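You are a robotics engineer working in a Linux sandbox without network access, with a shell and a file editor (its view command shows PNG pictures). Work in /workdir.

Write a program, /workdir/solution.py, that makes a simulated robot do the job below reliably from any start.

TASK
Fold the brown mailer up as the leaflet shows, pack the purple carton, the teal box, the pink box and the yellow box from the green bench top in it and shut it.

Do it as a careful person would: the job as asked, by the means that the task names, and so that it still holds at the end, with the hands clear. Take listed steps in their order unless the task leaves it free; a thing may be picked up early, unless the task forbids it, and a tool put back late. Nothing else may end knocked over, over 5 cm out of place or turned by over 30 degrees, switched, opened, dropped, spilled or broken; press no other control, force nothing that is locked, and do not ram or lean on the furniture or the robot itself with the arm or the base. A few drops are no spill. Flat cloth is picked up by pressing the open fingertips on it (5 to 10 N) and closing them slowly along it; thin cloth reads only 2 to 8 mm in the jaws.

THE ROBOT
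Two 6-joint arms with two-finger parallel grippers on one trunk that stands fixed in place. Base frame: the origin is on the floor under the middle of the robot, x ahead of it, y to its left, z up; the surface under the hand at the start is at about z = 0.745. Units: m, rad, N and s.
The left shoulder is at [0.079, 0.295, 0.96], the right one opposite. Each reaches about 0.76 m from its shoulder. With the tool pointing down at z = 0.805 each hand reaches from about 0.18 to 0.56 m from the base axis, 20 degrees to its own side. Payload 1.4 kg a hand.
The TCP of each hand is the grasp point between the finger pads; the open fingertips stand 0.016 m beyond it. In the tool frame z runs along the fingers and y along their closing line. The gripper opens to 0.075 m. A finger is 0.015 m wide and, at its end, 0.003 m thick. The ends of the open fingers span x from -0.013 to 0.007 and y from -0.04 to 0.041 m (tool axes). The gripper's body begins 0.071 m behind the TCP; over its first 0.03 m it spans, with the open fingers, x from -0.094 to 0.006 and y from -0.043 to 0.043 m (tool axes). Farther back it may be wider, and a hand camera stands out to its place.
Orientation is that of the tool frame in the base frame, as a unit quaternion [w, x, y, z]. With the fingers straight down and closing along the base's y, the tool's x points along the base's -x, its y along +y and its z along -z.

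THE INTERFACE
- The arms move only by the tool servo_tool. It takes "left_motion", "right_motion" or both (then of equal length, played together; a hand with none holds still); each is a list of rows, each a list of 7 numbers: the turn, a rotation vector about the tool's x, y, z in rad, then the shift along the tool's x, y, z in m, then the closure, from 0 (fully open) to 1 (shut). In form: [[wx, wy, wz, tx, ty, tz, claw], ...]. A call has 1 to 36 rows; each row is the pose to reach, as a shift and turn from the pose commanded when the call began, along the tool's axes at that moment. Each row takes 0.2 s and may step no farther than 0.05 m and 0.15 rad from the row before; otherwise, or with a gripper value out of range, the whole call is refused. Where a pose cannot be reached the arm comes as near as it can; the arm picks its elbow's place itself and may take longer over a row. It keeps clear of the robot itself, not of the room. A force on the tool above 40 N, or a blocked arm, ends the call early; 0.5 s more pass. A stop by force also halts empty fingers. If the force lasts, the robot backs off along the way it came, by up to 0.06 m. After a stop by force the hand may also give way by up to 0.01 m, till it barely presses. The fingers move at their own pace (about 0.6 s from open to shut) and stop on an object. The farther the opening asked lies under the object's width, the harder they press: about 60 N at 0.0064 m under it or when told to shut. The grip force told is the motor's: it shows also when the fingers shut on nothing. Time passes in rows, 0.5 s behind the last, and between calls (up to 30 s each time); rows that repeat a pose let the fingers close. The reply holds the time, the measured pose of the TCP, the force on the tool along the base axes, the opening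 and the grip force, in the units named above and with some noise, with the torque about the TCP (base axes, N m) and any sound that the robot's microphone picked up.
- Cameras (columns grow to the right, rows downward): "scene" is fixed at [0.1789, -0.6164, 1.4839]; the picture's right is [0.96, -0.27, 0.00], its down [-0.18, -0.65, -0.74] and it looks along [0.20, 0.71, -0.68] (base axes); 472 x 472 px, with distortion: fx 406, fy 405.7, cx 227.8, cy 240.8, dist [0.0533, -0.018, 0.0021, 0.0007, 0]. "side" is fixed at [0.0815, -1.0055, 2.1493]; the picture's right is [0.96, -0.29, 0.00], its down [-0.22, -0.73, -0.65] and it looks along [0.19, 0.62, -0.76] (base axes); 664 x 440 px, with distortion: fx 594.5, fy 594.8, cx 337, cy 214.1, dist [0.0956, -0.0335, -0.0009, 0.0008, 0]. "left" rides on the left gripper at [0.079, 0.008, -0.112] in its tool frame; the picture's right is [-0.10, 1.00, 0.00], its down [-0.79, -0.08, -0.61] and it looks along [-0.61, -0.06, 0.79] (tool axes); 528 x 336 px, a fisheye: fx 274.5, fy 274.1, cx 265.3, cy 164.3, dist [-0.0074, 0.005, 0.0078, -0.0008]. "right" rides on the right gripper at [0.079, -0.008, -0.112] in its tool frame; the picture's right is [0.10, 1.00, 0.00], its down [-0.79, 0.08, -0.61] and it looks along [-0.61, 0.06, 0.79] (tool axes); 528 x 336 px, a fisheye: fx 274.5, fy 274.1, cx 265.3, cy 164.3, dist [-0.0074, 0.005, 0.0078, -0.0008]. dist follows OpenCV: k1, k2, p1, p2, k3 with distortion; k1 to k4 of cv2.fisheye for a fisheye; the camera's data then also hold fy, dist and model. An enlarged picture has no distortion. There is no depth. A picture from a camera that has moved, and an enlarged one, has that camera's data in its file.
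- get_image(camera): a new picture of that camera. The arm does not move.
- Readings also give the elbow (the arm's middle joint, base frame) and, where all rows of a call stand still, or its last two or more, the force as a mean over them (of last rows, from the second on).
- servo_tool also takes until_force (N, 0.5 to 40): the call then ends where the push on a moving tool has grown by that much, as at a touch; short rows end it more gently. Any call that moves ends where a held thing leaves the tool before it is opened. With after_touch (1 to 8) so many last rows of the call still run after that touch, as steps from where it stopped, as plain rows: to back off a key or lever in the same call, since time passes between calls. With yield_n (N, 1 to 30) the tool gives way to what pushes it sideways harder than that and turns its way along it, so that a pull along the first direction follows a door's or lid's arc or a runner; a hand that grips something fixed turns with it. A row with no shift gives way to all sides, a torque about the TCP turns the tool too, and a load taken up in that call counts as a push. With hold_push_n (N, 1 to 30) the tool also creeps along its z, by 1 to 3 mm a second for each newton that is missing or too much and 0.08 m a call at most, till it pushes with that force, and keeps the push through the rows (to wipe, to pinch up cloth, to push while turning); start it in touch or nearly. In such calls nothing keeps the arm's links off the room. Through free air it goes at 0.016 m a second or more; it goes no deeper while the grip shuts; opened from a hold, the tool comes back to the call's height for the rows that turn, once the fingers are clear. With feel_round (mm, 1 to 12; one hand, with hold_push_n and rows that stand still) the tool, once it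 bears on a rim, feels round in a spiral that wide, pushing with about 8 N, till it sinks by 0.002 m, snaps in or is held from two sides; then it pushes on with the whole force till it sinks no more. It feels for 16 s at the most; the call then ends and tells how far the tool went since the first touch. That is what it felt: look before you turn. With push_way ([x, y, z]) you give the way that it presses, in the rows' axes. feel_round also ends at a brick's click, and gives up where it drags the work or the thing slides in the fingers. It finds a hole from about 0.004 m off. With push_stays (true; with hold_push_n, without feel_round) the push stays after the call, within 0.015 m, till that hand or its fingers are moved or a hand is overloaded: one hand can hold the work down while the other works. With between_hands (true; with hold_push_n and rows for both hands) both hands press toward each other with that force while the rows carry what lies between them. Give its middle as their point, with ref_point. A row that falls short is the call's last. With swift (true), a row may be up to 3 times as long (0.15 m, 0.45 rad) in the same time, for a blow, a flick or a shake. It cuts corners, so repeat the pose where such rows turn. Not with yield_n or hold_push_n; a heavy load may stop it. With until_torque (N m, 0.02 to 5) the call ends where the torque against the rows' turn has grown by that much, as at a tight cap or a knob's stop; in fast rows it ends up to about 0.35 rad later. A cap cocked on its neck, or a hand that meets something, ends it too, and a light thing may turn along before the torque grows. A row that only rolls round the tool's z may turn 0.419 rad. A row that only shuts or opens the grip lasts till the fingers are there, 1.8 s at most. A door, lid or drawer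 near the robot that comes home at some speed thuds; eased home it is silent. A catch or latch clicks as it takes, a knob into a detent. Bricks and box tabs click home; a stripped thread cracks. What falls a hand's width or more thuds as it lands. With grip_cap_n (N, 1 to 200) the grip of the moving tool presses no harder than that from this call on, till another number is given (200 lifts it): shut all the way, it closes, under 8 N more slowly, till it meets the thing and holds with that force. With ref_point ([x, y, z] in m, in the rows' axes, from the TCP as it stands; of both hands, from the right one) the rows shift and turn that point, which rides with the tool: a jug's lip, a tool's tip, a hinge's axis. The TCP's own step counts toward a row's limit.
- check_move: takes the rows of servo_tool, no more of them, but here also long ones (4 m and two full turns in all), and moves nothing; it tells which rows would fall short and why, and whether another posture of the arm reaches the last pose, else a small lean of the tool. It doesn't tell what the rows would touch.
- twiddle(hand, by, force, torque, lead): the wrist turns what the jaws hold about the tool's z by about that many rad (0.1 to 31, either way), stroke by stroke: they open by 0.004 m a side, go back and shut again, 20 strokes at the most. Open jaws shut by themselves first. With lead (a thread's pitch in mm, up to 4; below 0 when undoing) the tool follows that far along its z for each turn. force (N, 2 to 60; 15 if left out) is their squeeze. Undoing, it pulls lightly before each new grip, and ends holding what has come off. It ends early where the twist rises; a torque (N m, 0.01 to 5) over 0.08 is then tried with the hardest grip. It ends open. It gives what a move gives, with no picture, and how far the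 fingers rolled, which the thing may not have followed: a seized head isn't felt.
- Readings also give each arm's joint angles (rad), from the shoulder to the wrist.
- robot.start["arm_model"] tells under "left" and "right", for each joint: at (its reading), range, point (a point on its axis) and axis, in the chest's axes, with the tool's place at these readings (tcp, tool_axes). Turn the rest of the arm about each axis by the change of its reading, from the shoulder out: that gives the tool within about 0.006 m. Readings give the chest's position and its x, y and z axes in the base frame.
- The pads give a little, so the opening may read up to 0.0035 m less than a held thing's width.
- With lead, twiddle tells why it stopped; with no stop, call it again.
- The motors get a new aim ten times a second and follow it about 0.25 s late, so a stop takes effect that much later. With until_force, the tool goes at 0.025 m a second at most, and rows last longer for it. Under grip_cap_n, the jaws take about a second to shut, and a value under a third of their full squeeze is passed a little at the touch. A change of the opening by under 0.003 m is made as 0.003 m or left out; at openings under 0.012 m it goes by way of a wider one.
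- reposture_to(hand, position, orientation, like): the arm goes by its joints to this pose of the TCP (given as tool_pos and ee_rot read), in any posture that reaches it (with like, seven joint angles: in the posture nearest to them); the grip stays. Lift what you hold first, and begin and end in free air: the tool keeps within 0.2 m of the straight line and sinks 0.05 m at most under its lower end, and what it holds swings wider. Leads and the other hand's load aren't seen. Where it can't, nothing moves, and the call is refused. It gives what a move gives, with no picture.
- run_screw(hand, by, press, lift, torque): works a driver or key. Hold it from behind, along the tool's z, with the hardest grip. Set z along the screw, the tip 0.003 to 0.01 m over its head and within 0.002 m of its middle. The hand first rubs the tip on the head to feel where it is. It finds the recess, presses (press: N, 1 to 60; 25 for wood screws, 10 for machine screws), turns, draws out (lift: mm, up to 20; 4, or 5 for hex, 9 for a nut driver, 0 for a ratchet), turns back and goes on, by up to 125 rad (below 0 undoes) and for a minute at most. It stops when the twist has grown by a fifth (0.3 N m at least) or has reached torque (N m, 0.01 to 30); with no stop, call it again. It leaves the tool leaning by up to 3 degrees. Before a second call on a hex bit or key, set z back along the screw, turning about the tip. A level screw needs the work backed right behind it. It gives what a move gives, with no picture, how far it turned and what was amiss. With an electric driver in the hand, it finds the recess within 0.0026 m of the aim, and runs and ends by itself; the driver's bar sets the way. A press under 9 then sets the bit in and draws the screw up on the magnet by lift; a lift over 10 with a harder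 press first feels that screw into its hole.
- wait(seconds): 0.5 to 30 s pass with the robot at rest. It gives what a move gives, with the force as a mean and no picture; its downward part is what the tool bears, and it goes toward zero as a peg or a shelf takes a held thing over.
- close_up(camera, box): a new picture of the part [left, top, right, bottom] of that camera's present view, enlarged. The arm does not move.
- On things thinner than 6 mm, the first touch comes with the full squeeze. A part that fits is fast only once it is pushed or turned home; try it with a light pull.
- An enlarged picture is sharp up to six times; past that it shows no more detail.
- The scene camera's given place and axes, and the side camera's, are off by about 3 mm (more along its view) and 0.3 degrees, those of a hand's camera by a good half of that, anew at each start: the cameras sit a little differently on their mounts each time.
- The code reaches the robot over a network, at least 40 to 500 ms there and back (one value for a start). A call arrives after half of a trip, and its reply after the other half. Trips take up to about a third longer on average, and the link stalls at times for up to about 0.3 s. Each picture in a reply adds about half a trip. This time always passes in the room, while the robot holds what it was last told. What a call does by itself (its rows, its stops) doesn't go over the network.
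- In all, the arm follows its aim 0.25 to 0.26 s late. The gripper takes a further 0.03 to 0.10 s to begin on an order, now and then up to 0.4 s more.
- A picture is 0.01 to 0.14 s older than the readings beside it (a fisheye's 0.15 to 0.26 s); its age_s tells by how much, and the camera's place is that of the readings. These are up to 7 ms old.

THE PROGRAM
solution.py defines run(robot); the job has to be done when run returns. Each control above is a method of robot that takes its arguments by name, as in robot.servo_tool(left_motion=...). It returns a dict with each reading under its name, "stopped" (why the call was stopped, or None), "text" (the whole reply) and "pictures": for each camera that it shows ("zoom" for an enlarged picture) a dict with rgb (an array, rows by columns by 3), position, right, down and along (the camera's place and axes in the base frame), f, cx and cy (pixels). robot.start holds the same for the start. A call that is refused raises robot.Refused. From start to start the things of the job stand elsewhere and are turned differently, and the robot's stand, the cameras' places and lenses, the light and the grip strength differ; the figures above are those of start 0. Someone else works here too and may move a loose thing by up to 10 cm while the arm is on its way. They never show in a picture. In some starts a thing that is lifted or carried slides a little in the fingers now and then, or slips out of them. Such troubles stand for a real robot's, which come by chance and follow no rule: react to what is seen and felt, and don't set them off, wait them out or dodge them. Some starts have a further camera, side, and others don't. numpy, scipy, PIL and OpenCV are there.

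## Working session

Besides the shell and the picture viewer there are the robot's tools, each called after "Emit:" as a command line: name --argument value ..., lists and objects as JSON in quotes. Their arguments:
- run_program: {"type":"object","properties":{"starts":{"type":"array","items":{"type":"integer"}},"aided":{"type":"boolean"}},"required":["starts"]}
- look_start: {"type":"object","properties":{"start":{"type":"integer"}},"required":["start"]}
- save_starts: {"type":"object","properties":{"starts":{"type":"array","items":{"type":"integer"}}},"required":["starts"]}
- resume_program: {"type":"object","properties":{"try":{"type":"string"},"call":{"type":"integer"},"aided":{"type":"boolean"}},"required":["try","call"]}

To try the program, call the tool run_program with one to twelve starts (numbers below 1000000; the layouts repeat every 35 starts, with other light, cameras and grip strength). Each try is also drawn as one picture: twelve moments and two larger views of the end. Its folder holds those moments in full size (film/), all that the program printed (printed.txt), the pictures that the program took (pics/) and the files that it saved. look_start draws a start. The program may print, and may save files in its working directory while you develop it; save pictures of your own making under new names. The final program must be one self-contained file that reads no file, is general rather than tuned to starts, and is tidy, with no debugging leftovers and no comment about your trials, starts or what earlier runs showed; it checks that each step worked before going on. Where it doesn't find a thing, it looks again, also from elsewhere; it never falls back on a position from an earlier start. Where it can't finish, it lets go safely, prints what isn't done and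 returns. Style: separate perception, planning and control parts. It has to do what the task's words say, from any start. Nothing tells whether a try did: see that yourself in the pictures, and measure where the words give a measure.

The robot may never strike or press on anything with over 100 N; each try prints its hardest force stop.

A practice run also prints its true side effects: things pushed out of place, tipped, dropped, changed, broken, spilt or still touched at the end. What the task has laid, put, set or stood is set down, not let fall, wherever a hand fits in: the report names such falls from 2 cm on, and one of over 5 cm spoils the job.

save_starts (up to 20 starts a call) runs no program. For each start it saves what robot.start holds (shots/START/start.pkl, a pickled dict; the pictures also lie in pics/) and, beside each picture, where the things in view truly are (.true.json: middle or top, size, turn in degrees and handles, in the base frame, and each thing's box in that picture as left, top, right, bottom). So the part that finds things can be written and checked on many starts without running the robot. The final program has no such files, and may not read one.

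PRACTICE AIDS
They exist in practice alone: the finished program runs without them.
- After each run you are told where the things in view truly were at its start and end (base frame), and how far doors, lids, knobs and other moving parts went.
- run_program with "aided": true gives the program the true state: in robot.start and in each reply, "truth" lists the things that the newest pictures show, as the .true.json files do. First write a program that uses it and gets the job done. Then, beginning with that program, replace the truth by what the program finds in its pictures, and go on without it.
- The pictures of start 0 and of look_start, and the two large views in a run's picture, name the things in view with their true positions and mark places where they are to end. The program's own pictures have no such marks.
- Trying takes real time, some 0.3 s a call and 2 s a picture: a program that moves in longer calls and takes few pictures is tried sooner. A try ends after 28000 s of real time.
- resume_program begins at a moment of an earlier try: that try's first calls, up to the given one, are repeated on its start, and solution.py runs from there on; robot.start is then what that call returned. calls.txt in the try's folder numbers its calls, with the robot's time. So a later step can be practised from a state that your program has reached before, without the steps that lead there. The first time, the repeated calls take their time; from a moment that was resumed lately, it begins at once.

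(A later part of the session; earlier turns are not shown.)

```bash
cd /workdir; cat dev/ops.py
```

```text
from fast import *
def other(h): return 'left' if h=='right' else 'right'
def SG(h): return 1 if h=='right' else -1
def width(b,h): return b.last[h+'_grip_width']*1000
def O(b,p,le,az,roll,w=0,F=(0,0,0),m=1):
    """tip waypoint; m=-1 mirrors in x"""
    p=np.array(p,float)*[m,1,1];F=np.array(F,float)*[m,1,1]
    return Wp(b.W@pose(ori(le,az if m>0 else 180-az,roll*m),p/1000),w,F=b.D(F))
def park(b,h,z=170): return Wp(pose(DOWN,[.30,-.27*SG(h),.745+z/1000]),0)
def hold_wp(b,p,z,N,le=35,w=75): return b.T([p[0],p[1],z],lean(le,(0,1)),(0,-1,0),w,F=(0,0,-N))
def hold(b,h,p,N=20,le=35,w=75,zs=(120,30)):
    b.go(**{h:[hold_wp(b,p,z,0,le,w) for z in zs]},quiet=True)
    b.go(**{h:[hold_wp(b,p,z,n,le,w) for z,n in((8,0),(2,0),(2,3),(2,N))]},v=.04,hold=1,tag='hold')
def unhold(b,h,p,le=35,w=75,z=100):
    b.go(**{h:[hold_wp(b,p,zz,n,le,w) for zz,n in((3,2),(15,0),(z,0))]},v=.1,tag='unhold');b.track()
def drag(b,h,p,W1,N=10,le=35,w=75):
    W0=b.W;path=[];d=tf(W1,np.array([*p,0])/1000)-tf(W0,np.array([*p,0])/1000)
    for s in np.linspace(0,1,7):
        b.W=interp(W0,W1,s);e=hold_wp(b,p,2,N,le,w);path.append(Wp(e.T,w,F=np.array([0,0,-N])+(d/max(np.linalg.norm(d),.005)*.3*N if s>0 else 0)))
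    b.go(**{h:path},v=.05,w=.3,hold=1,tag='drag');b.track()
def drag2(b,W1,N=8,r=130,v=.06):
    W0=b.W;pts={'left':np.array([-r,0,0.]),'right':np.array([r,0,0.])}
    def wp(h,W,z,n,f=0):
        p=tf(W,pts[h]/1000)+[0,0,z/1000];e=unit([*(p[:2]-[.06,-.3*SG(h)]),0]);return Wp(pose(frame(e*sd(15)-[0,0,cd(15)],-e),p),0,F=np.array([0,0,-n])+f)
    b.go(**{h:[wp(h,W0,z,0) for z in(80,25)] for h in H},quiet=True)
    b.go(**{h:[wp(h,W0,z,n) for z,n in((8,0),(1,0),(1,3),(1,N))] for h in H},v=.04,hold=1,tag='plant2')
    path={h:[] for h in H}
    for s in np.linspace(0,1,9)[1:]:
        for h in H:
            d=tf(interp(W0,W1,s),pts[h]/1000)-tf(interp(W0,W1,s-.05),pts[h]/1000);path[h].append(wp(h,interp(W0,W1,s),1,N,unit(d)*.45*N))
    b.W=W1;b.go(**path,v=v,tag='drag2')
    b.go(**{h:[wp(h,W1,z,n) for z,n in((2,2),(15,0),(60,0))] for h in H},v=.1,tag='up');b.track()
def pinch_frame(A,B,panel,th,tilt,z0=2.8):
    """tool axes (mailer frame), with tool y along +-(B-A); tilt about the closing line toward the camera side; returns R, u, width"""
    Bt=tf(panel_frames({panel:th})[panel],np.array([*B,0])/1000)*1000;Bt[2]+=1.4;u=Bt-[*A,z0];w=np.linalg.norm(u);u/=w
    return u,w
def pinch_axes(u,tilt,sgn):
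    x0=unit(np.cross(u*sgn,[0,0,-1]));z0=np.cross(x0,u*sgn);return frame(z0*cd(tilt)-x0*sd(tilt),x0)
def popup(b,h,A,B,panel,tilt,sgn,top=42,N=12,cap=6,bump=7,under=6,key=None,No=2):
    """hinge pinch: inner pad planted at A on the parent, outer pad on the flap's edge at B"""
    L=pinch_frame(A,B,panel,0,0)[1];w0=min(75,L+14);xo=6*np.clip(tilt/8,-1,1)
    def F(th,N,w,z=0,grip=None,No=0):
        u=pinch_frame(A,B,panel,max(th,0),0)[0]
        if th<=0: u=unit([u[0],u[1],-2.8/w0])
        R=pinch_axes(u,tilt,sgn);T=b.W@pose(R,(np.array([*A,2.8+z])+u*w/2-R[:,0]*xo)/1000);s=np.sign(R[:,1]@u)
        p=Wp(T,w if grip is None else grip,F=(0,0,-N),at=(xo,-s*w/2,0));p.wr+=Wp(T,F=(0,0,-No),at=(xo,s*w/2,0)).wr;return p
    go=lambda p,**k:b.go(**{h:p},**k)
    go([F(0,0,w0,20),F(0,0,w0,14)],quiet=True);go(F(0,0,w0,6),v=.05,hold=1,quiet=True);go(F(0,0,w0,5),fix=True,hold=1,quiet=True)
    go([F(0,n,w0,-3,No=no) for n,no in((0,0),(2,0),(4,2),(N+No-bump,bump),(N+No-bump,bump),(N,No))],v=.02,hold=1,quiet=True)
    go(F(0,N,L+3,-3,grip=L-under,No=No),hold=6,grip_cap_n=cap,quiet=True);w=width(b,h);a0=b.ang().get(key);g0=b.last[h+'_grip_force']
    go([F(t,N+2,w,-3,grip=w-under,No=-min(4,t/6)) for t in np.linspace(7,top,max(2,int(top/7)))],w=.72,df=20,hold=1,quiet=True);a1=b.ang().get(key);w1=width(b,h);g1=b.last[h+'_grip_force']
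    go([F(t,N+2,w,-3,grip=w-under) for t in np.linspace(top,.6*top,3)],w=.15,quiet=True)
    go([F(.6*top,N,w+1,grip=75),F(.6*top,2,75),F(.6*top,0,75,10),F(.4*top,0,75,25)],w=.4,v=.08,quiet=True);b.track()
    b.say(f'#{b.n} pop {panel} tilt {tilt} N {N} cap {cap} bump {bump} L {L:.1f} w {w:.1f} {w1:.1f} g {g0} {g1} ang {a0} {a1} {b.ang().get(key)}')
def chk(h,W,p,R,ang,w=0,other=None,skip=()):
    m,tab,gap,tr,og,q,X,rad=score(h,W,R[None],p,ang,w,other=other,skip=skip)
    return f"m{m[0]:.2f} q3 {q[0,2]:.1f} tb{tab[0]:.0f} gp{gap[0]:.0f} tr{tr[0]:.0f} ot{og[0]:.0f}",(X[0],rad)
def press(b,h,p,o,N,w=0,zs=(90,25),tag='hold'):
    """plant the fingertip at p (x,y) with orientation o=(lean,az,roll)"""
    b.go(**{h:[O(b,(*p,z),*o,w) for z in zs]},quiet=True)
    b.go(**{h:[O(b,(*p,z),*o,w,F=(0,0,-n)) for z,n in((8,0),(1,0),(1,3),(1,N))]},v=.04,hold=1,tag=tag)
def lift(b,h,p,o,w=0,z=100,tag='up'):
    b.go(**{h:[O(b,(*p,zz),*o,w,F=(0,0,-n)) for zz,n in((2,2),(15,0),(z,0))]},v=.12,tag=tag);b.track()
def K(b,pan,ang,x,y,o,f,out=3,m=1,w=0,zmin=7):
    p=on(pan,ang,x,y,out);p[2]=max(p[2],zmin);return O(b,p,*o,w,F=f*panel_frames(ang)[pan][:3,2],m=m)

def soft(b,h,n):
    """mm per N along n (base axes) at the fingertip"""
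    t=b.kin[h].jac(b.qd[h])[1].T@Wp(b.aim(h),F=n).wr;return 1000*(t*t)@(1/KP+FLEX)
def push(b,h,fn,stages,holder=None,v=.05,tag='push',extra=0,settle=2,step=8):
    """fn(t,extra)->Wp whose force is along the pushing direction; the force is corrected by the lag after each stage"""
    t0=stages[0]
    for i,t1 in enumerate(list(stages[1:])+[stages[-1]]*settle):
        P=[fn(t,extra) for t in np.linspace(t0,t1,int(abs(t1-t0)/step)+2)[1:]];kw={h:P}
        if holder: kw[other(h)]=[holder(p.wr[:3]) for p in P]
        b.go(**kw,v=v,hold=1,quiet=True);b.log(f'{tag} {t1} x{extra:.1f}',[h]);t0=t1
        n=unit(fn(t1,5).wr[:3]);lag=(b.aim(h)-b.tip(h))[:3,3]@n*1000
        if i>=len(stages)-2 and lag<2: break
        extra=np.clip(extra+.9*lag/soft(b,h,n),-3,5)
    return extra
def wall_grip(a,x=45,depth=22,pan='front',side=1):
    return grasp(pan,{pan:a},(x,(-127+depth)*(1 if pan=='front' else -1)),(0,1 if pan=='front' else -1),side)
def tilted(W,pitch=0,roll=0,dz=0):
    return pose(p=[0,0,dz/1000])@W@about(about(np.eye(4),[0,-.059,0],[1,0,0],pitch),[.24*np.sign(roll),0,0],[0,1,0],roll)
def dwell(b,s,hs=H):
    b.last=b.r.wait(seconds=s);b.n+=1;b.truth=b.last.get('truth');b.log('wait',hs)
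def holder(b,P,o,N=20,w=0,k=.6):
    return lambda F:Wp(O(b,(*P,1),*o).T,w,F=np.array([-k*F[0],-k*F[1],-N]))
def table(t,rows):
    rows=np.array(rows,float);return [np.interp(t,rows[:,0],c) for c in rows[:,1:].T]
def eg(th,be,tx=108,ty=100): return grasp('back',dict(back=th),(-tx,ty),(cd(be),-sd(be)),-1)
def ev(h,T,w=3):
    W0=flat(0,0,0);Tm=inv(W0)@T
    m,tab,gap,tr,og,q,X,rad=score(h,W0,Tm[None,:3,:3],Tm[:3,3]*1000,{},w)
    return f'{m[0]:.2f}/{tab[0]:.0f}/{tr[0]:.0f}'
def propped(W,al): return about(W,tf(W,[.24,.053,0]),W[:3,:3]@[-94,162,0],al)
def handle(h,a=90,x=65,depth=42,le=20):
    s=SG(h);return grasp('front',dict(front=a),(s*x,-127+depth),(-s*sd(le),cd(le)),-s)
def take(b,h,a,N=14,to=None,**k):
    g=b.W@handle(h,a,**k);b.go(**{h:[Wp(off(g,z=-z),40) for z in(85,55,0)]},hold=1,quiet=True);b.go(**{h:Wp(g,0)},hold=3,quiet=True);b.track()
    if to is not None: b.W=to;b.go(**{h:Wp(tilted(to,dz=2)@handle(h,85,**k),0)},v=.08,quiet=True)
    b.go(**{h:[Wp(b.W@handle(h,90,**k),0,F=(0,0,-n)) for n in(0,N)]},hold=1,tag='take');b.track()
def ear(b,h,wall,a,top=148,r=40,z=19):
    m=SG(h);s=1 if wall=='back' else -1;pan=wall+'_earR'
    def A(e,k=1,out=3):
        o=(42,np.interp(e,[0,60,150],[20,12,5]),-15) if s>0 else (38,np.interp(e,[0,60,140],[-20,0,10]),180)
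        return K(b,pan,{wall:a+s*np.interp(e,[0,30,90,150],[0,3,0,-5])*(s>0),pan:e},95+r,s*(59+z),o,k*(.02+.0002*e)/r*1000,out=out,m=m)
    T=A(0,0,14).T;b.go(**{h:[Wp(pose(p=b.D([m*d,0,u])/1000)@T,0) for d,u in((60,90),(50,10),(0,0))]},quiet=True)
    for e0,e1 in((0,70),(70,top)): b.go(**{h:[A(e) for e in np.linspace(e0,e1,8)[int(e0>0):]]},v=.06,hold=1,tag=f'{wall} ear {e1}')
    b.go(**{h:[A(e,max(0,(e-80)/(top-80))) for e in np.linspace(top,55,7)[1:]]},v=.05,quiet=True)
    T=A(55,0).T;b.go(**{h:[Wp(pose(p=b.D([m*d,0,u])/1000)@T,0) for d,u in((50,10),(70,80))]},tag='off')
def drop(b,h,G,w=30):
    T=b.aim(h);b.go(**{h:[Wp(T,0),Wp(T,w),Wp(T,w),Wp(off(T,z=-70),w),Wp(park(b,h).T,w)]},tag='drop');b.track()
def ear_grip(h,a,e):
    m=SG(h);pan='back_ear'+'RL'[m<0];g=[grasp(pan,{'back':a,pan:e},(m*122,88),(-m*sd(42),-cd(42)),s) for s in(1,-1)]
    return min(g,key=lambda g:g[1,0])
def roll_side(b,h,G,pivot,N=10,pics=()):
    o=other(h);m=SG(h);ro=np.degrees(56/(242+pivot));Wr=about(b.W,tf(b.W,[-m*pivot/1000,0,0]),b.W[:3,1],-m*ro)
    b.go(**{o:[Wp(b.W@G,0),Wp(Wr@G,0)],h:[SW(b,h,(275,-10,z),60,0) for z in(90,14)]},tag='roll')
    b.go(**{h:SW(b,h,(215,-10,14),60,0)},v=.08,hold=1,quiet=True)
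    b.go(**{o:[Wp(b.W@G,0),Wp(b.W@G,0,F=(0,0,-N))],h:side(b,h,18,6)},v=.05,hold=1,tag='flat');b.track()
    b.go(**{h:[side(b,h,*p) for p in[(30,14),(45,22),(60,30),(75,38),(90,48)]]},v=.06,hold=1,tag='outer')
    lock(b,h)
def lock(b,h):
    cs=(60,75,90,105,120,135)
    for k in range(3):
        for P in(cs,(145,155,165)):
            Q=[]
            for c in P:
                q=side(b,h,90,c,s=np.interp(c,[48,90,120,165],[30,42,42,20]));t=panel_frames(dict(outerR=90,topR=c/2,innerR=c/2))['innerR'][:3,0]*[SG(h),1,1]
                q.wr+=Wp(q.T,F=b.D(t*np.interp(c,[100,135],[0,2.5]))).wr;Q.append(q)
            b.go(**{h:Q},v=.06,hold=1,tag=str(P[-1]))
        Z=lambda z,n=0:SW(b,h,(94.7,-10,z),0,14,F=(0,0,-n));o=other(h);keep=Wp(b.aim(o),0);keep.wr=b.wr[o].copy()
        while b.go(**{h:Z(38),o:keep},hold=4,tag='squeeze',grip_cap_n=200)['stopped']: pass
        ok=False
        for z,c in((38,15),(28,15),(18,13),(8,10)):
            r=b.go(**{h:[Z(z,1.6*c)]},hold=2,v=.012,tag=f'cap{c} z{z}',grip_cap_n=c);ok='click' in r['text']
            if ok: b.say(r['heard']);break
        b.go(**{h:Z(z+4)},tag='rest')
        if ok: b.go(**{h:Wp(b.aim(h),24)},hold=3,tag='open',grip_cap_n=200);b.track();return
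        break
    raise Abort
def SW(b,h,p,lam,tau,w=0,F=(0,0,0),grip=None):
    """inner pad at p (right-hand mirror coordinates), tool leaning lam outward and tau toward the robot"""
    m=SG(h);z=-np.array([m*sd(lam),-sd(tau)*cd(lam),cd(tau)*cd(lam)]);R=frame(z,[0,-1,0]);y=R[:,1]*np.sign(R[0,1]*m)
    return Wp(b.W@pose(R,(np.array(p)*[m,1,1]+y*w/2)/1000),w if grip is None else grip,F=b.D(np.array(F)*[m,1,1]),at=(0,-np.sign(R[0,1]*m)*w/2,0))
def side(b,h,fo,c,k=1,y=-10,s=30):
    ang=dict(outerR=fo,topR=c/2,innerR=c/2);t=fo+c;lam,tau=table(t,[(0,60,0),(60,55,5),(135,22,15),(195,18,20),(250,0,20),(270,0,20)]);kk=max(0,90-lam+17-t)
    p=on('innerR',ang,240-s*cd(kk),y,2+s*sd(kk));n=panel_frames(ang)['innerR'][:3,2];f=np.interp(t,[0,135,270],[.3,.7,1.8])*k
    w=min(75,np.interp(t,[138,165],[0,1])*(np.interp(t,[200,245],[118,104])-p[0])/cd(lam));return SW(b,h,p,lam,tau,w,f*n)

BOX=dict(front=90,back=90,**{k+s:90 for k in('front_ear','back_ear','outer','top','inner') for s in 'RL'})
def LW(b,h,p,w=0,F=(0,0,0),grip=None,le=68,az=0):
    """front pad at p, the hand coming from its own side"""
    e=O(b,np.array(p)+[0,w/2,0],le,az,180,w if grip is None else grip,F,SG(h));return e
def wing_wp(b,h,e,k=1,out=3,s=40,z=114):
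    ang=dict(BOX,wingR=e);p=on('wingR',ang,87.4+s,127+z-69.4,out);n=panel_frames(ang)['wingR'][:3,2]
    return LW(b,h,p,max(0,72-p[1]),n*k*np.interp(e,[0,20,150],[0,.6,1.8]))
def wing(b,h,w=5.6):
    m=SG(h);T=wing_wp(b,h,0,0,14).T
    b.go(**{h:[Wp(off(T,z=-50),0),Wp(T,0)]},quiet=True)
    b.go(**{h:[wing_wp(b,h,e) for e in range(0,91,15)]},v=.06,hold=1,tag='wing90')
    b.go(**{h:[wing_wp(b,h,e) for e in range(105,151,15)]},v=.06,hold=1,tag='wing150')
    b.go(**{h:LW(b,h,(54,60.4-w,114),w,grip=0 if w<6 else w)},hold=3,tag='wingsq')
def unwing(b,h):
    b.go(**{h:[wing_wp(b,h,e,max(0,(e-95)/55)) for e in range(165,59,-15)]},v=.05,quiet=True)
    b.go(**{h:off(b.aim(h),z=-50)},tag='unwing')
def wedge(b,lid,t,lam=None,dt=48,dl=43,F=(0,0,0),rear=False,sink=0):
    ang=dict(BOX,lid=lid,tuck=t);a=on('tuck',ang,0,242+dt);c=on('lid',ang,0,242-dl);w=min(75,np.linalg.norm(a-c))
    if lam is None: lam=np.degrees(np.arctan2(*(c-a)[[2,1]]))
    else: w=75
    R=frame([0,sd(lam),-cd(lam)],[1,0,0]);u=np.array([0,cd(lam),sd(lam)])
    return Wp(b.W@pose(R,((c-u*w/2 if rear else a+u*w/2)-[0,0,sink])/1000),w,F=b.D(F))
```

```bash
cd /workdir; cat dev/rig.py dev/arm.py dev/base.py
```

```text
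from arm import *
KP=np.array([80,80,80,10,10,10.]);FLEX=np.array([1,1,1,7.5,7.5,7.5])*1e-3
class Abort(Exception): pass
class Wp:
    """fingertip pose, opening (mm), force (base axes) exerted at tool point `at` (mm from the tip centre), extra torque"""
    def __init__(s,T,w=None,F=(0,0,0),at=(0,0,0),M=(0,0,0)):
        s.T=T;s.w=w;F=np.asarray(F,float);s.wr=np.r_[F,np.cross(T[:3,:3]@(TIP+np.array(at)/1000),F)+M]
class Rig2(Rig):
    def __init__(s,robot,cal,state=None):
        super().__init__(robot,cal,state);s.wr={h:np.zeros(6) for h in H};s.bias={h:np.zeros(6) for h in H};s.W=None;s.truth=robot.start.get('truth')
        if state: s.wr,s.W,s.bias=state['wr'],state['W'],state['bias']
        s.t0=time.time()
    def save(s):
        s.states[s.n]=pickle.loads(pickle.dumps({k:getattr(s,k) for k in ('C','g','qd','way','n','wr','W','bias')}));pickle.dump(s.states,open('states.pkl','wb'))
    def track(s):
        if s.truth and any(x['name']=='brown mailer' for x in s.truth):
            c,y,_=mailer(s.truth);s.W=flat(c[0],c[1],np.radians(y))
    def ang(s): return {k.replace('right ','R').replace('left ','L').replace(' wall','').replace(' ','_'):v for k,v in angles(s.truth or []).items()}
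    def D(s,v): return s.W[:3,:3]@np.asarray(v,float)
    def ql(s,h):
        q=s.q(h);qc=s.kin[h].ik(s.C[h],q)[0];return q-FLEX*KP*(qc-q)
    def true(s,h,q=None): return true_pose(s.kin[h],s.cal[h],s.ql(h),0)
    def force(s,h):
        q=s.q(h);qc=s.kin[h].ik(s.C[h],q)[0];way=s.way[h];tau=KP*(qc-q-way*np.where(way>0,FRIC_P,FRIC_N));Jm=s.kin[h].jac(q)[1]
        w=1/(KP*FRIC_P);return np.linalg.lstsq(Jm[:3].T*w[:,None],tau*w,rcond=None)[0]
    def go(s,v=0.15,w=0.7,tag='',hold=0,quiet=False,df=6,fix=False,**kw):
        paths={h:kw.pop(h) for h in H if h in kw};paths={h:(p if isinstance(p,list) else [p]) for h,p in paths.items()}
        cur={h:(s.aim(h),s.wr[h],s.g[h]) for h in paths};R={h:[] for h in paths}
        for i in range(max(len(p) for p in paths.values())):
            nxt={}
            for h,p in paths.items():
                e=p[min(i,len(p)-1)];e=e if isinstance(e,Wp) else Wp(e);nxt[h]=(e.T,e.wr,cur[h][2] if e.w is None else G(e.w))
            k=1
            for h in paths:
                d=inv(cur[h][0])@nxt[h][0];k=max(k,int(np.ceil(max(np.linalg.norm(d[:3,3])/(v*.2),np.linalg.norm(rvec(d[:3,:3]))/(w*.2),np.linalg.norm((cur[h][1]-nxt[h][1])[:3])/df)-1e-6)))
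            for h in paths: R[h]+=[(interp(cur[h][0],nxt[h][0],j/k),cur[h][1]+(nxt[h][1]-cur[h][1])*j/k,nxt[h][2]) for j in range(1,k+1)]
            cur=nxt
        out={};QC={h:[] for h in R}
        for h in R:
            q=s.qd[h];way=s.way[h].copy();out[h]=[];ref=s.ql(h) if fix else q.copy()
            for T,wr,g in R[h]:
                qn,e=s.solve(h,T,q)
                if e>2e-3: s.say('!! reach',tag,h,round(e,4),np.round(qn,2));raise Abort
                d=qn-ref;mv=np.abs(d)>.002;way[mv]=np.sign(d[mv]);ref[mv]=qn[mv];q=qn
                qc=q+way*np.where(way>0,FRIC_P,FRIC_N)*(1+FLEX*KP)+s.kin[h].jac(q)[1].T@wr*(1/KP+FLEX)+s.bias[h]
                if (qc<s.kin[h].rng[:,0]).any() or (qc>s.kin[h].rng[:,1]).any(): s.say('!! limit',tag,h,np.round(qc,2));raise Abort
                out[h].append((s.kin[h].fk(qc),g,q,way.copy(),wr));QC[h].append(qc)
            out[h]+=[out[h][-1]]*hold
        cl=min(clearance(s.kin,{h:out[h][i][2] if h in mv else s.qd[h] for h in H},{h:.075*(1-(out[h][i][1] if h in mv else s.g[h])) for h in H}) for i in range(len(next(iter(out.values())))) for mv in ([list(out)]+[[h] for h in out] if len(out)>1 else [list(out)]))
        if cl<8: s.say('!! arms',tag,round(cl))
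        for h in out:
            bd=min(body_gap(s.kin[h],q,.075*(1-e[1])) for e,q in zip(out[h],QC[h]))
            far=max(np.linalg.norm((e[0]-s.kin[h].fk(e[2]))[:3,3]) for e in out[h])
            if far>.12: s.say('!! offset',tag,h,round(far*1000))
            if bd<0: s.say('!! body',tag,h,round(bd))
        o2={h:[] for h in out};cur=dict(s.C)
        for i in range(len(next(iter(out.values())))):
            Dl=[inv(cur[h])@out[h][i][0] for h in out];k=int(max(max(np.linalg.norm(d[:3,3])/.049,np.linalg.norm(rvec(d[:3,:3]))/.148) for d in Dl))+1
            for h in out: o2[h]+=[(interp(cur[h],out[h][i][0],j/k),*out[h][i][1:]) for j in range(1,k+1)];cur[h]=out[h][i][0]
        n=len(next(iter(o2.values())))
        for a in range(0,n,36):
            args={}
            for h in o2:
                Ci=inv(s.C[h]);args[h+'_motion']=[[*rvec((Ci@e[0])[:3,:3]).tolist(),*(Ci@e[0])[:3,3].tolist(),float(e[1])] for e in o2[h][a:a+36]]
            r=s.r.servo_tool(**args,**kw);s.last=r;s.n+=1;s.truth=r.get('truth')
            for h in o2: s.C[h],s.g[h],s.qd[h],s.way[h],s.wr[h]=o2[h][min(a+36,n)-1]
            if r['stopped'] or 'out of reach' in r['text']:
                for h in (H if r['stopped'] else o2): s.C[h]=s.M(h);s.qd[h]=s.q(h);s.wr[h]=np.zeros(6)
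                s.log(tag,list(o2));s.say(r['stopped'])
                if 'until_force' not in kw and 'left the tool' not in (r['stopped'] or ''): raise Abort
                return r
        s.save()
        if not quiet: s.log(tag,list(o2))
        return r
    def log(s,tag,hs=H):
        r=s.last;Wi=inv(s.W);s.save();f=lambda v,d=0:'('+' '.join(f'{x:.{d}f}' for x in v)+')';L=[]
        for h in hs:
            T=Wi@s.tip(h);A=Wi@s.aim(h)
            L.append(f"{h[0]}{f(T[:3,3]*1000)} e{f((T-A)[:3,3]*1000)} r{f(np.degrees(rvec(T[:3,:3]@A[:3,:3].T)))} F{f(Wi[:3,:3]@s.force(h),1)} R{f(Wi[:3,:3]@r[h+'_wrist_force'])} w{r[h+'_grip_width']*1000:.1f}")
        b=brief(r['truth']) if r.get('truth') else '';same=b==getattr(s,'lastb',None);s.lastb=b
        s.say(f"#{s.n} {tag}",*L,'' if same else '| '+b,*[l for l in r['text'].split('\n') if not l.startswith(('t:','left_','right_','left joints','right joints','chest','stops so far')) and l not in (r['stopped'] or '')])
    def see(s,P=(0,0,20),rad=200,c='scene'):
        cam=s.zoom(c,tf(s.W,np.array(P)/1000),rad/1000);s.save();return cam
    def F(s,p,z,x,w,toward,**k):
        """waypoint that puts the pad of the finger lying on the side `toward` at p"""
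        T=s.P(p,z,x);sg=np.sign(T[:3,1]@s.D(toward));F=s.D(k.pop('F',(0,0,0)))
        return Wp(off(T,y=-sg*w/2),k.pop('grip',w),F=F,at=(0,sg*w/2,0),**k)
    def T(s,p,z=(0,0,-1),x=(0,-1,0),w=None,F=(0,0,0)): return Wp(s.P(p,z,x),w,F=s.D(F))
def start(robot,n,resume=None):
    b=Rig2(robot,pickle.load(open(f'/workdir/dev/c{n}.pkl','rb')),load_state(*resume) if resume else None);b.cams=start_cams(n)
    if b.W is None:
        t=json.load(open(f'/workdir/shots/{n}/pics/000_scene.true.json'))['things'];c,y,_=mailer(t);b.W=flat(c[0],c[1],np.radians(y))
    return b
def guarded(f):
    def run(robot):
        try: f(robot)
        except Abort: pass
    return run
def lean(a,d): 
    """tool z that points down and by a degrees toward the horizontal direction d"""
    return np.array([d[0]*sd(a),d[1]*sd(a),-cd(a)])
HS=np.array([[-3,0,5,9],[-15,0,-30,16],[-85,0,-65,16],[-85,35,-78,14],[-85,-35,-78,14],[-20,35,-82,14],[-20,-35,-82,14],[88,0,-110,16],[35,0,-118,8],[-45,0,-125,32]])/1000
def hull(k,q,w):
    T,P,A=k.chain(q);t=np.linspace(0,1,6)[:,None];c=np.vstack([HS[:2,:3]+[0,w/2,0],HS[:2,:3]-[0,w/2,0],HS[2:,:3]])
    return np.vstack([P[i]+(P[i+1]-P[i])*t for i in (2,3,4)]+[tf(T,c)]),np.r_[np.repeat([.044,.052,.04],6),HS[:2,3],HS[:,3]]
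def clearance(kin,q,w):
    (a,r),(b,_)=[hull(kin[h],q[h],w[h]) for h in H];return (np.linalg.norm(a[:,None]-b[None],axis=2)-r[:,None]-r[None]).min()*1000
def body_gap(k,q,w):
    p,r=hull(k,q,w);e=np.maximum(p[:,[0,2]]-[.175,.885],0);d=(np.linalg.norm(e,axis=1)-r).min()
    return 1000*min(d,(np.linalg.norm(p[18:]-k.P[1],axis=1)-r[18:]-.075).min())
from model import *
from scipy.optimize import least_squares
FRIC_P=np.array([8,23,15,22,18,20])*1e-3
FRIC_N=np.array([6,29,20,27,20,20])*1e-3
TIP=np.array([-0.001,0,0.016])
QMID=np.array([.5,.5,1.6,.8,1.57,0])
def grav(T,P,A):
    pts=[(P[1]+P[2])/2,(P[2]+P[3])/2,P[4],tf(T,[-.044,0,-.1])];tau=np.zeros(6)
    for p,mm,f in zip(pts,[1.4,1.0,.7,.9],[1,2,3,5]):
        d=p-P[:f+1];tau[:f+1]+=-9.81*mm*(A[:f+1,0]*d[:,1]-A[:f+1,1]*d[:,0])
    return tau
# calibration vector: offsets 6, sag 3, play 1, base 6, mount 6
PRIOR=np.r_[.02,.03,.03,.08,.03,.04, .05,.08,.1, .003, .01,.01,.006,.005,.005,.01, .002,.002,.003,.003,.003,.003]
def true_pose(kin,p,q,way=0):
    g=grav(*kin.chain(q));d=p[:6]-p[9]*np.asarray(way,float);d[1:4]+=p[6:9]*(g[1:4]-[8,5,.8])*.01
    return pose(rot(p[13:16]),p[10:13]+[.3,0,.8]-rot(p[13:16])@[.3,0,.8])@kin.fk(q+d)
def calibrate(kin,data):
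    def f(x,show=False):
        out=[]
        for q,way,Tt in data:
            P=true_pose(kin,x,q,way)@pose(rot(x[19:22]),x[16:19]);out.append(np.r_[(P-Tt)[:3,3]*1000,rvec(P[:3,:3]@Tt[:3,:3].T)*200]/.5)
        return np.array(out)*.5 if show else np.r_[np.ravel(out),x/PRIOR]
    x=least_squares(f,np.zeros(22)).x
    return x,f(x,True)
class Rig(Bot):
    def __init__(s,robot,cal,state=None):
        super().__init__(robot);s.cal=cal;s.way={h:np.zeros(6) for h in H};s.out=open('log.txt','w')
        s.qd={h:s.q(h) for h in H};s.states={}
        if state: s.C,s.g,s.qd,s.way,s.n=[state[k] for k in ('C','g','qd','way','n')]
        s.qc={h:s.kin[h].ik(s.C[h],s.q(h))[0] for h in H}
    def say(s,*a): print(*a,file=s.out,flush=True)
    def true(s,h,q=None): return true_pose(s.kin[h],s.cal[h],s.q(h) if q is None else q,s.way[h])
    def tip(s,h): return s.true(h)@pose(p=TIP)
    def aim(s,h): return true_pose(s.kin[h],s.cal[h],s.qd[h])@pose(p=TIP)
    def solve(s,h,T,q):
        T=T@pose(p=-TIP);k=s.kin[h]
        for _ in range(3):
            q,e=k.ik(T@inv(true_pose(k,s.cal[h],q))@k.fk(q),q)
        return q,e
    def move(s,v=0.15,w=0.6,tag='',ff=1.0,hold=0,**kw):
        """fingertip paths in true coordinates"""
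        paths={h:kw.pop(h) for h in H if h in kw};paths={h:(p if isinstance(p,list) else [p]) for h,p in paths.items()}
        C=s.C;s.C={h:s.aim(h) for h in H};R=s.rows(paths,v,w);s.C=C
        out={};qs={}
        for h in R:
            q=s.qd[h];way=s.way[h].copy();out[h]=[];qs[h]=[];worst=0;ref=q.copy()
            for T,g in R[h]:
                qn,e=s.solve(h,T,q);worst=max(worst,e);d=qn-ref;mv=np.abs(d)>.0015;way[mv]=np.sign(d[mv]);ref[mv]=qn[mv];q=qn
                qc=q+ff*way*(np.where(way>0,FRIC_P,FRIC_N)+s.cal[h][9]);out[h].append((s.kin[h].fk(qc),g));qs[h].append((q,way.copy()))
            out[h]+=[out[h][-1]]*hold;qs[h]+=[qs[h][-1]]*hold
            if worst>1e-3: s.say('!! reach',tag,h,round(worst,4),np.round(q,2))
        o2={h:[] for h in out};q2={h:[] for h in out};cur=dict(s.C)
        for i in range(len(next(iter(out.values())))):
            D=[inv(cur[h])@out[h][i][0] for h in out];k=int(max(max(np.linalg.norm(d[:3,3])/.049,np.linalg.norm(rvec(d[:3,:3]))/.148) for d in D))+1
            for h in out:
                o2[h]+=[(interp(cur[h],out[h][i][0],j/k),out[h][i][1]) for j in range(1,k+1)];q2[h]+=[qs[h][i]]*k;cur[h]=out[h][i][0]
        out,qs=o2,q2
        n=len(next(iter(out.values())))
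        for a in range(0,n,36):
            args={}
            for h in out:
                Ci=inv(s.C[h]);args[h+'_motion']=[[*rvec((Ci@T)[:3,:3]).tolist(),*(Ci@T)[:3,3].tolist(),float(g)] for T,g in out[h][a:a+36]]
            r=s.r.servo_tool(**args,**kw);s.last=r;s.n+=1
            for h in out:
                s.C[h],s.g[h]=out[h][min(a+36,n)-1];s.qd[h],s.way[h]=qs[h][min(a+36,n)-1]
            if r['stopped']:
                for h in out: s.C[h]=s.M(h);s.qd[h]=s.q(h)
                s.say(r['stopped'])
                break
        s.log(tag,list(out));return r
    def save(s):
        s.states[s.n]=pickle.loads(pickle.dumps({k:getattr(s,k) for k in ('C','g','qd','way','n')}));pickle.dump(s.states,open('states.pkl','wb'))
    def log(s,tag,hs=H):
        r=s.last;Wi=inv(s.W);s.save()
        s.raw=getattr(s,'raw',[]);s.raw+=[(h,s.q(h),s.kin[h].ik(s.C[h],s.q(h))[0],np.r_[r[h+'_wrist_force'],r.get(h+'_wrist_torque',[0,0,0])]) for h in H];pickle.dump(s.raw,open('raw.pkl','wb'))
        for h in hs:
            T=Wi@s.tip(h);A=Wi@s.aim(h)
            s.say(f"#{s.n} t={r['t']} {tag} {h[0]} tip={np.round(T[:3,3]*1000,1)} err={np.round((T-A)[:3,3]*1000,1)} dR={np.round(np.degrees(rvec(T[:3,:3]@A[:3,:3].T)),1)} F={np.round(Wi[:3,:3]@r[h+'_wrist_force'],1)} w={r[h+'_grip_width']}",*[l for l in r['text'].split('\n') if not l.startswith(('t:','left_','right_','left joints','right joints','chest')) and l not in (r['stopped'] or '') and not l.startswith('stops so far')])
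        if r.get('truth'): s.say('     ',brief(r['truth']))
    def see(s,tag='',P=(0,0,.02),rad=.2,c='scene'):
        cam=s.zoom(c,tf(s.W,P),rad);s.save()
        if s.truth: s.say(f'  pic {s.n}',tag,mailer(s.truth),{k.replace('right ','R').replace('left ','L').replace(' wall',''):v for k,v in angles(s.truth).items() if abs(v)>.5})
        return cam
    def P(s,p,z=(0,0,-1),x=(0,-1,0)):
        return s.W@pose(frame(z,x),np.array(p)/1000)
def load_state(run,n): return pickle.load(open(f'/workdir/runs/{run}/states.pkl','rb'))[n]
def sd(a): return np.sin(np.radians(a))
def cd(a): return np.cos(np.radians(a))
DOWN=frame([0,0,-1],[-1,0,0])
def auto_cal(b,n=8):
    views=[(.00,.15,.90,0,0,0),(.10,.14,.84,-.5,-.3,1.4),(-.02,.17,.83,-.6,0,1.5),(.06,.12,.83,0,-.5,.7),(-.03,.13,.85,0,0,-.1),(.08,.18,.88,-.3,-.6,0),(.0,.19,.82,.15,-.1,1.2),(.04,.12,.86,-.7,-.2,.6)]
    data={h:[] for h in H};c=b.W[:3,3];cx=np.clip(c[0],.36,.42);cy=np.clip(c[1],-.05,.08)
    for dx,dy,z,rx,ry,rz in views[:n]:
        T={h:(pose(rot([rx*sg,ry,0])@rot([0,0,-sg*rz])@DOWN,[cx+dx,cy+sg*dy,z]),1) for h,sg in(('left',1),('right',-1))}
        b.move(**T,hold=1,v=.2,w=.7,tag='cal')
        for h in H:
            cam=b.pic(h);Tc,k,res=fit_flat(cam,b.W);Tt=Tc@inv(cam.T)@b.M(h);b.say(h,k,round(res,2))
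            if k>60 and res<.5: data[h].append((b.q(h),b.way[h].copy(),Tt))
    cal={}
    for h in H:
        cal[h],o=calibrate(b.kin[h],data[h]);b.say(np.round(cal[h]*1000,1),o.std(0))
    pickle.dump(data,open('caldata.pkl','wb'));pickle.dump(cal,open('cal.pkl','wb'));b.cal=cal;b.save()

def begin(robot,start,W,resume=None):
    b=Rig(robot,pickle.load(open(f'/workdir/dev/c{start}.pkl','rb')),load_state(*resume) if resume else None);b.cams=start_cams(start);b.W=flat(W[0],W[1],np.radians(W[2]));return b
def off(T,x=0,y=0,z=0): return T@pose(p=np.array([x,y,z])/1000)
def G(w): return 1-w/75
def hz(b,h,box=(150,60,380,290),tag=''):
    r=b.r.close_up(camera=h,box=list(box));b.n+=1;b.truth=r.get('truth');b.save()
    if b.truth: b.say(f'  pic {b.n}',tag,mailer(b.truth),{k.replace('right ','R').replace('left ','L').replace(' wall',''):v for k,v in angles(b.truth).items() if abs(v)>.15})

def brief(t):
    c,y,tl=mailer(t) if any(x['name']=='brown mailer' for x in t) else ('','','')
    return f"{c} {y} {tl} "+' '.join(f"{k.replace('right ','R').replace('left ','L').replace(' wall','').replace(' ','_')}={v}" for k,v in sorted(angles(t).items()) if abs(v)>.5)

def about(T,p,axis,deg):
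    R=rot(unit(axis)*np.radians(deg));p=np.asarray(p,float);return pose(R,p-R@p)@T
import numpy as np, cv2, json, pickle, time
from scipy.spatial.transform import Rotation as Ro
np.set_printoptions(precision=4,suppress=True,linewidth=160)
def unit(v):
    v=np.asarray(v,float); return v/(np.linalg.norm(v)+1e-12)
def rot(v): return Ro.from_rotvec(v).as_matrix()
def rvec(R): return Ro.from_matrix(R).as_rotvec()
def pose(R=np.eye(3),p=(0,0,0)):
    T=np.eye(4);T[:3,:3]=R;T[:3,3]=p;return T
def inv(T): return pose(T[:3,:3].T,-T[:3,:3].T@T[:3,3])
def tf(T,P): return np.asarray(P,float)@T[:3,:3].T+T[:3,3]
def flat(x,y,yaw,z=0.745): return pose(rot([0,0,yaw]),[x,y,z])
def frame(z,x):
    z=unit(z);x=np.asarray(x,float);x=unit(x-z*(x@z));return np.c_[x,np.cross(z,x),z]
def read_pose(r,h):
    w=r[h+'_ee_rot'];return pose(Ro.from_quat([*w[1:],w[0]]).as_matrix(),r[h+'_tool_pos'])
def interp(A,B,s):
    return pose(A[:3,:3]@rot(s*rvec(A[:3,:3].T@B[:3,:3])),A[:3,3]*(1-s)+B[:3,3]*s)
J=[0,1,3,4,5,6]
class Kin:
    def __init__(s,m,chest=(0,0,0.96)):
        s.P=np.array(m['point'])[J]+chest;s.A=np.array([unit(a) for a in np.array(m['axis'])[J]])
        s.q0=np.array(m['at'])[J];s.rng=np.array(m['range'])[J]
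        u,_,v=np.linalg.svd(np.array(m['tool_axes']).T)
        s.T0=pose(u@v,np.array(m['tcp'])+chest)
    def chain(s,q):
        T=np.eye(4);P=[];A=[]
        for i in range(6):
            P.append(T[:3,:3]@s.P[i]+T[:3,3]);A.append(T[:3,:3]@s.A[i])
            R=cv2.Rodrigues(s.A[i]*(q[i]-s.q0[i]))[0];T=T@pose(R,s.P[i]-R@s.P[i])
        return T@s.T0,np.array(P),np.array(A)
    def fk(s,q): return s.chain(q)[0]
    def jac(s,q):
        T,P,A=s.chain(q);return T,np.r_[np.cross(A,T[:3,3]-P).T,A.T]
    def ik(s,T,q,n=40):
        q=np.array(q,float);W=np.array([1,1,1,.2,.2,.2])
        for _ in range(n):
            F,Jm=s.jac(q);e=np.r_[T[:3,3]-F[:3,3],cv2.Rodrigues(T[:3,:3]@F[:3,:3].T)[0].ravel()]*W
            if np.linalg.norm(e)<2e-5:break
            Jm=Jm*W[:,None];d=np.linalg.solve(Jm.T@Jm+1e-4*np.eye(6),Jm.T@e)
            q=np.clip(q+d*min(1,.4/np.abs(d).max()),s.rng[:,0],s.rng[:,1])
        return q,np.linalg.norm(e)
class Cam:
    def __init__(s,p):
        s.rgb=p.get('rgb');s.f=p['f'];s.fy=p.get('fy',s.f);s.cx=p['cx'];s.cy=p['cy']
        s.dist=np.array(p.get('dist',[0]*5),float);s.model=p.get('model','radial')
        u,_,v=np.linalg.svd(np.c_[p['right'],p['down'],p['along']]);s.T=pose(u@v,p['position'])
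    def proj(s,P,T=None):
        c=tf(inv(s.T if T is None else T),P);c=np.atleast_2d(c);k=s.dist
        if s.model=='fisheye':
            r=np.hypot(c[:,0],c[:,1])+1e-12;t=np.arctan2(r,c[:,2]);t2=t*t
            d=t*(1+t2*(k[0]+t2*(k[1]+t2*(k[2]+t2*k[3]))))/r;x,y=c[:,0]*d,c[:,1]*d
        else:
            z=np.maximum(c[:,2],1e-3);a,b=c[:,0]/z,c[:,1]/z;r2=np.minimum(a*a+b*b,2);g=1+r2*(k[0]+r2*(k[1]+r2*k[4]))
            x=a*g+2*k[2]*a*b+k[3]*(r2+2*a*a);y=b*g+k[2]*(r2+2*b*b)+2*k[3]*a*b
        return np.c_[s.f*x+s.cx,s.fy*y+s.cy]
def load_cam(f):
    p=json.load(open(f.replace('.png','.json')));p['rgb']=cv2.imread(f)[:,:,::-1].copy();return Cam(p)
H=('left','right')
class Bot:
    def __init__(s,robot,state=None):
        s.r=robot;s.last=robot.start
        s.model=pickle.load(open('/workdir/shots/0/start.pkl','rb'))['arm_model']
        s.kin={h:Kin(s.model[h]) for h in H}
        s.C={h:read_pose(s.last,h) for h in H};s.g={h:(1.0 if s.last[h+'_grip_width']<0.02 else 0.0) for h in H}
        s.n=0
    def M(s,h): return read_pose(s.last,h)
    def q(s,h): return np.array(s.last[h+'_joint angles'])[J]
    def rows(s,paths,v,w):
        n=max(len(p) for p in paths.values());out={h:[] for h in paths};cur={h:(s.C[h],s.g[h]) for h in paths}
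        for i in range(n):
            nxt={}
            for h,p in paths.items():
                e=p[min(i,len(p)-1)];nxt[h]=e if isinstance(e,tuple) else (e,cur[h][1])
            k=1
            for h in paths:
                D=inv(cur[h][0])@nxt[h][0];k=max(k,int(np.ceil(max(np.linalg.norm(D[:3,3])/(v*.2),np.linalg.norm(rvec(D[:3,:3]))/(w*.2))-1e-9)))
            for j in range(1,k+1):
                for h in paths: out[h].append((interp(cur[h][0],nxt[h][0],j/k),nxt[h][1]))
            cur=nxt
        return out
    def go(s,v=0.2,w=0.7,tag='',**kw):
        paths={h:kw.pop(h) for h in H if h in kw}
        paths={h:(p if isinstance(p,list) else [p]) for h,p in paths.items()}
        R=s.rows(paths,v,w);n=len(next(iter(R.values())))
        for a in range(0,n,36):
            args={}
            for h in R:
                Ci=inv(s.C[h]);args[h+'_motion']=[[*rvec((Ci@T)[:3,:3]).tolist(),*(Ci@T)[:3,3].tolist(),float(g)] for T,g in R[h][a:a+36]]
            r=s.r.servo_tool(**args,**kw);s.last=r;s.n+=1
            for h in R:
                s.C[h],s.g[h]=R[h][min(a+36,n)-1]
            if r['stopped']:
                for h in R: s.C[h]=s.M(h)
                break
        s.log(tag,list(R))
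        return r
    def log(s,tag,hs=H):
        r=s.last
        for h in hs:
            M=s.M(h);print(f"#{s.n} t={r['t']} {tag} {h} M={M[:3,3]*1000} C-M={np.round((s.C[h]-M)[:3,3]*1000,1)} dR={np.round(np.degrees(rvec(s.C[h][:3,:3]@M[:3,:3].T)),1)} F={r[h+'_wrist_force']} w={r[h+'_grip_width']} q={np.round(s.q(h),2)}",r['stopped'] or '',[ (k,v) for k,v in r.items() if 'sound' in k or 'click' in k] or '')
    def pic(s,c):
        r=s.r.get_image(camera=c);s.n+=1;s.truth=r.get('truth');return Cam(r['pictures'][c])
    def zoom(s,c,P,rad,cam=None):
        cam=cam or s.cams[c];u=cam.proj(np.array([P]))[0];d=np.linalg.norm(cam.T[:3,3]-P);k=cam.f*rad/d
        hh,ww=cam.rgb.shape[:2];k=min(k,hh/2-1);u=np.clip(u,k,[ww-k,hh-k])
        r=s.r.close_up(camera=c,box=[int(u[0]-k),int(u[1]-k),int(u[0]+k),int(u[1]+k)]);s.n+=1;s.truth=r.get('truth');return Cam(r['pictures']['zoom'])
def start_cams(n):
    st=pickle.load(open(f'/workdir/shots/{n}/start.pkl','rb'));return {c:Cam(p) for c,p in st['pictures'].items()}
def angles(truth):
    return {t['name'].replace('brown mailer ',''):t['now'] for t in truth if 'now' in t}
def mailer(truth):
    t=[t for t in truth if t['name']=='brown mailer'][0];return t['centre'],t['yaw'],t['tilt']
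```

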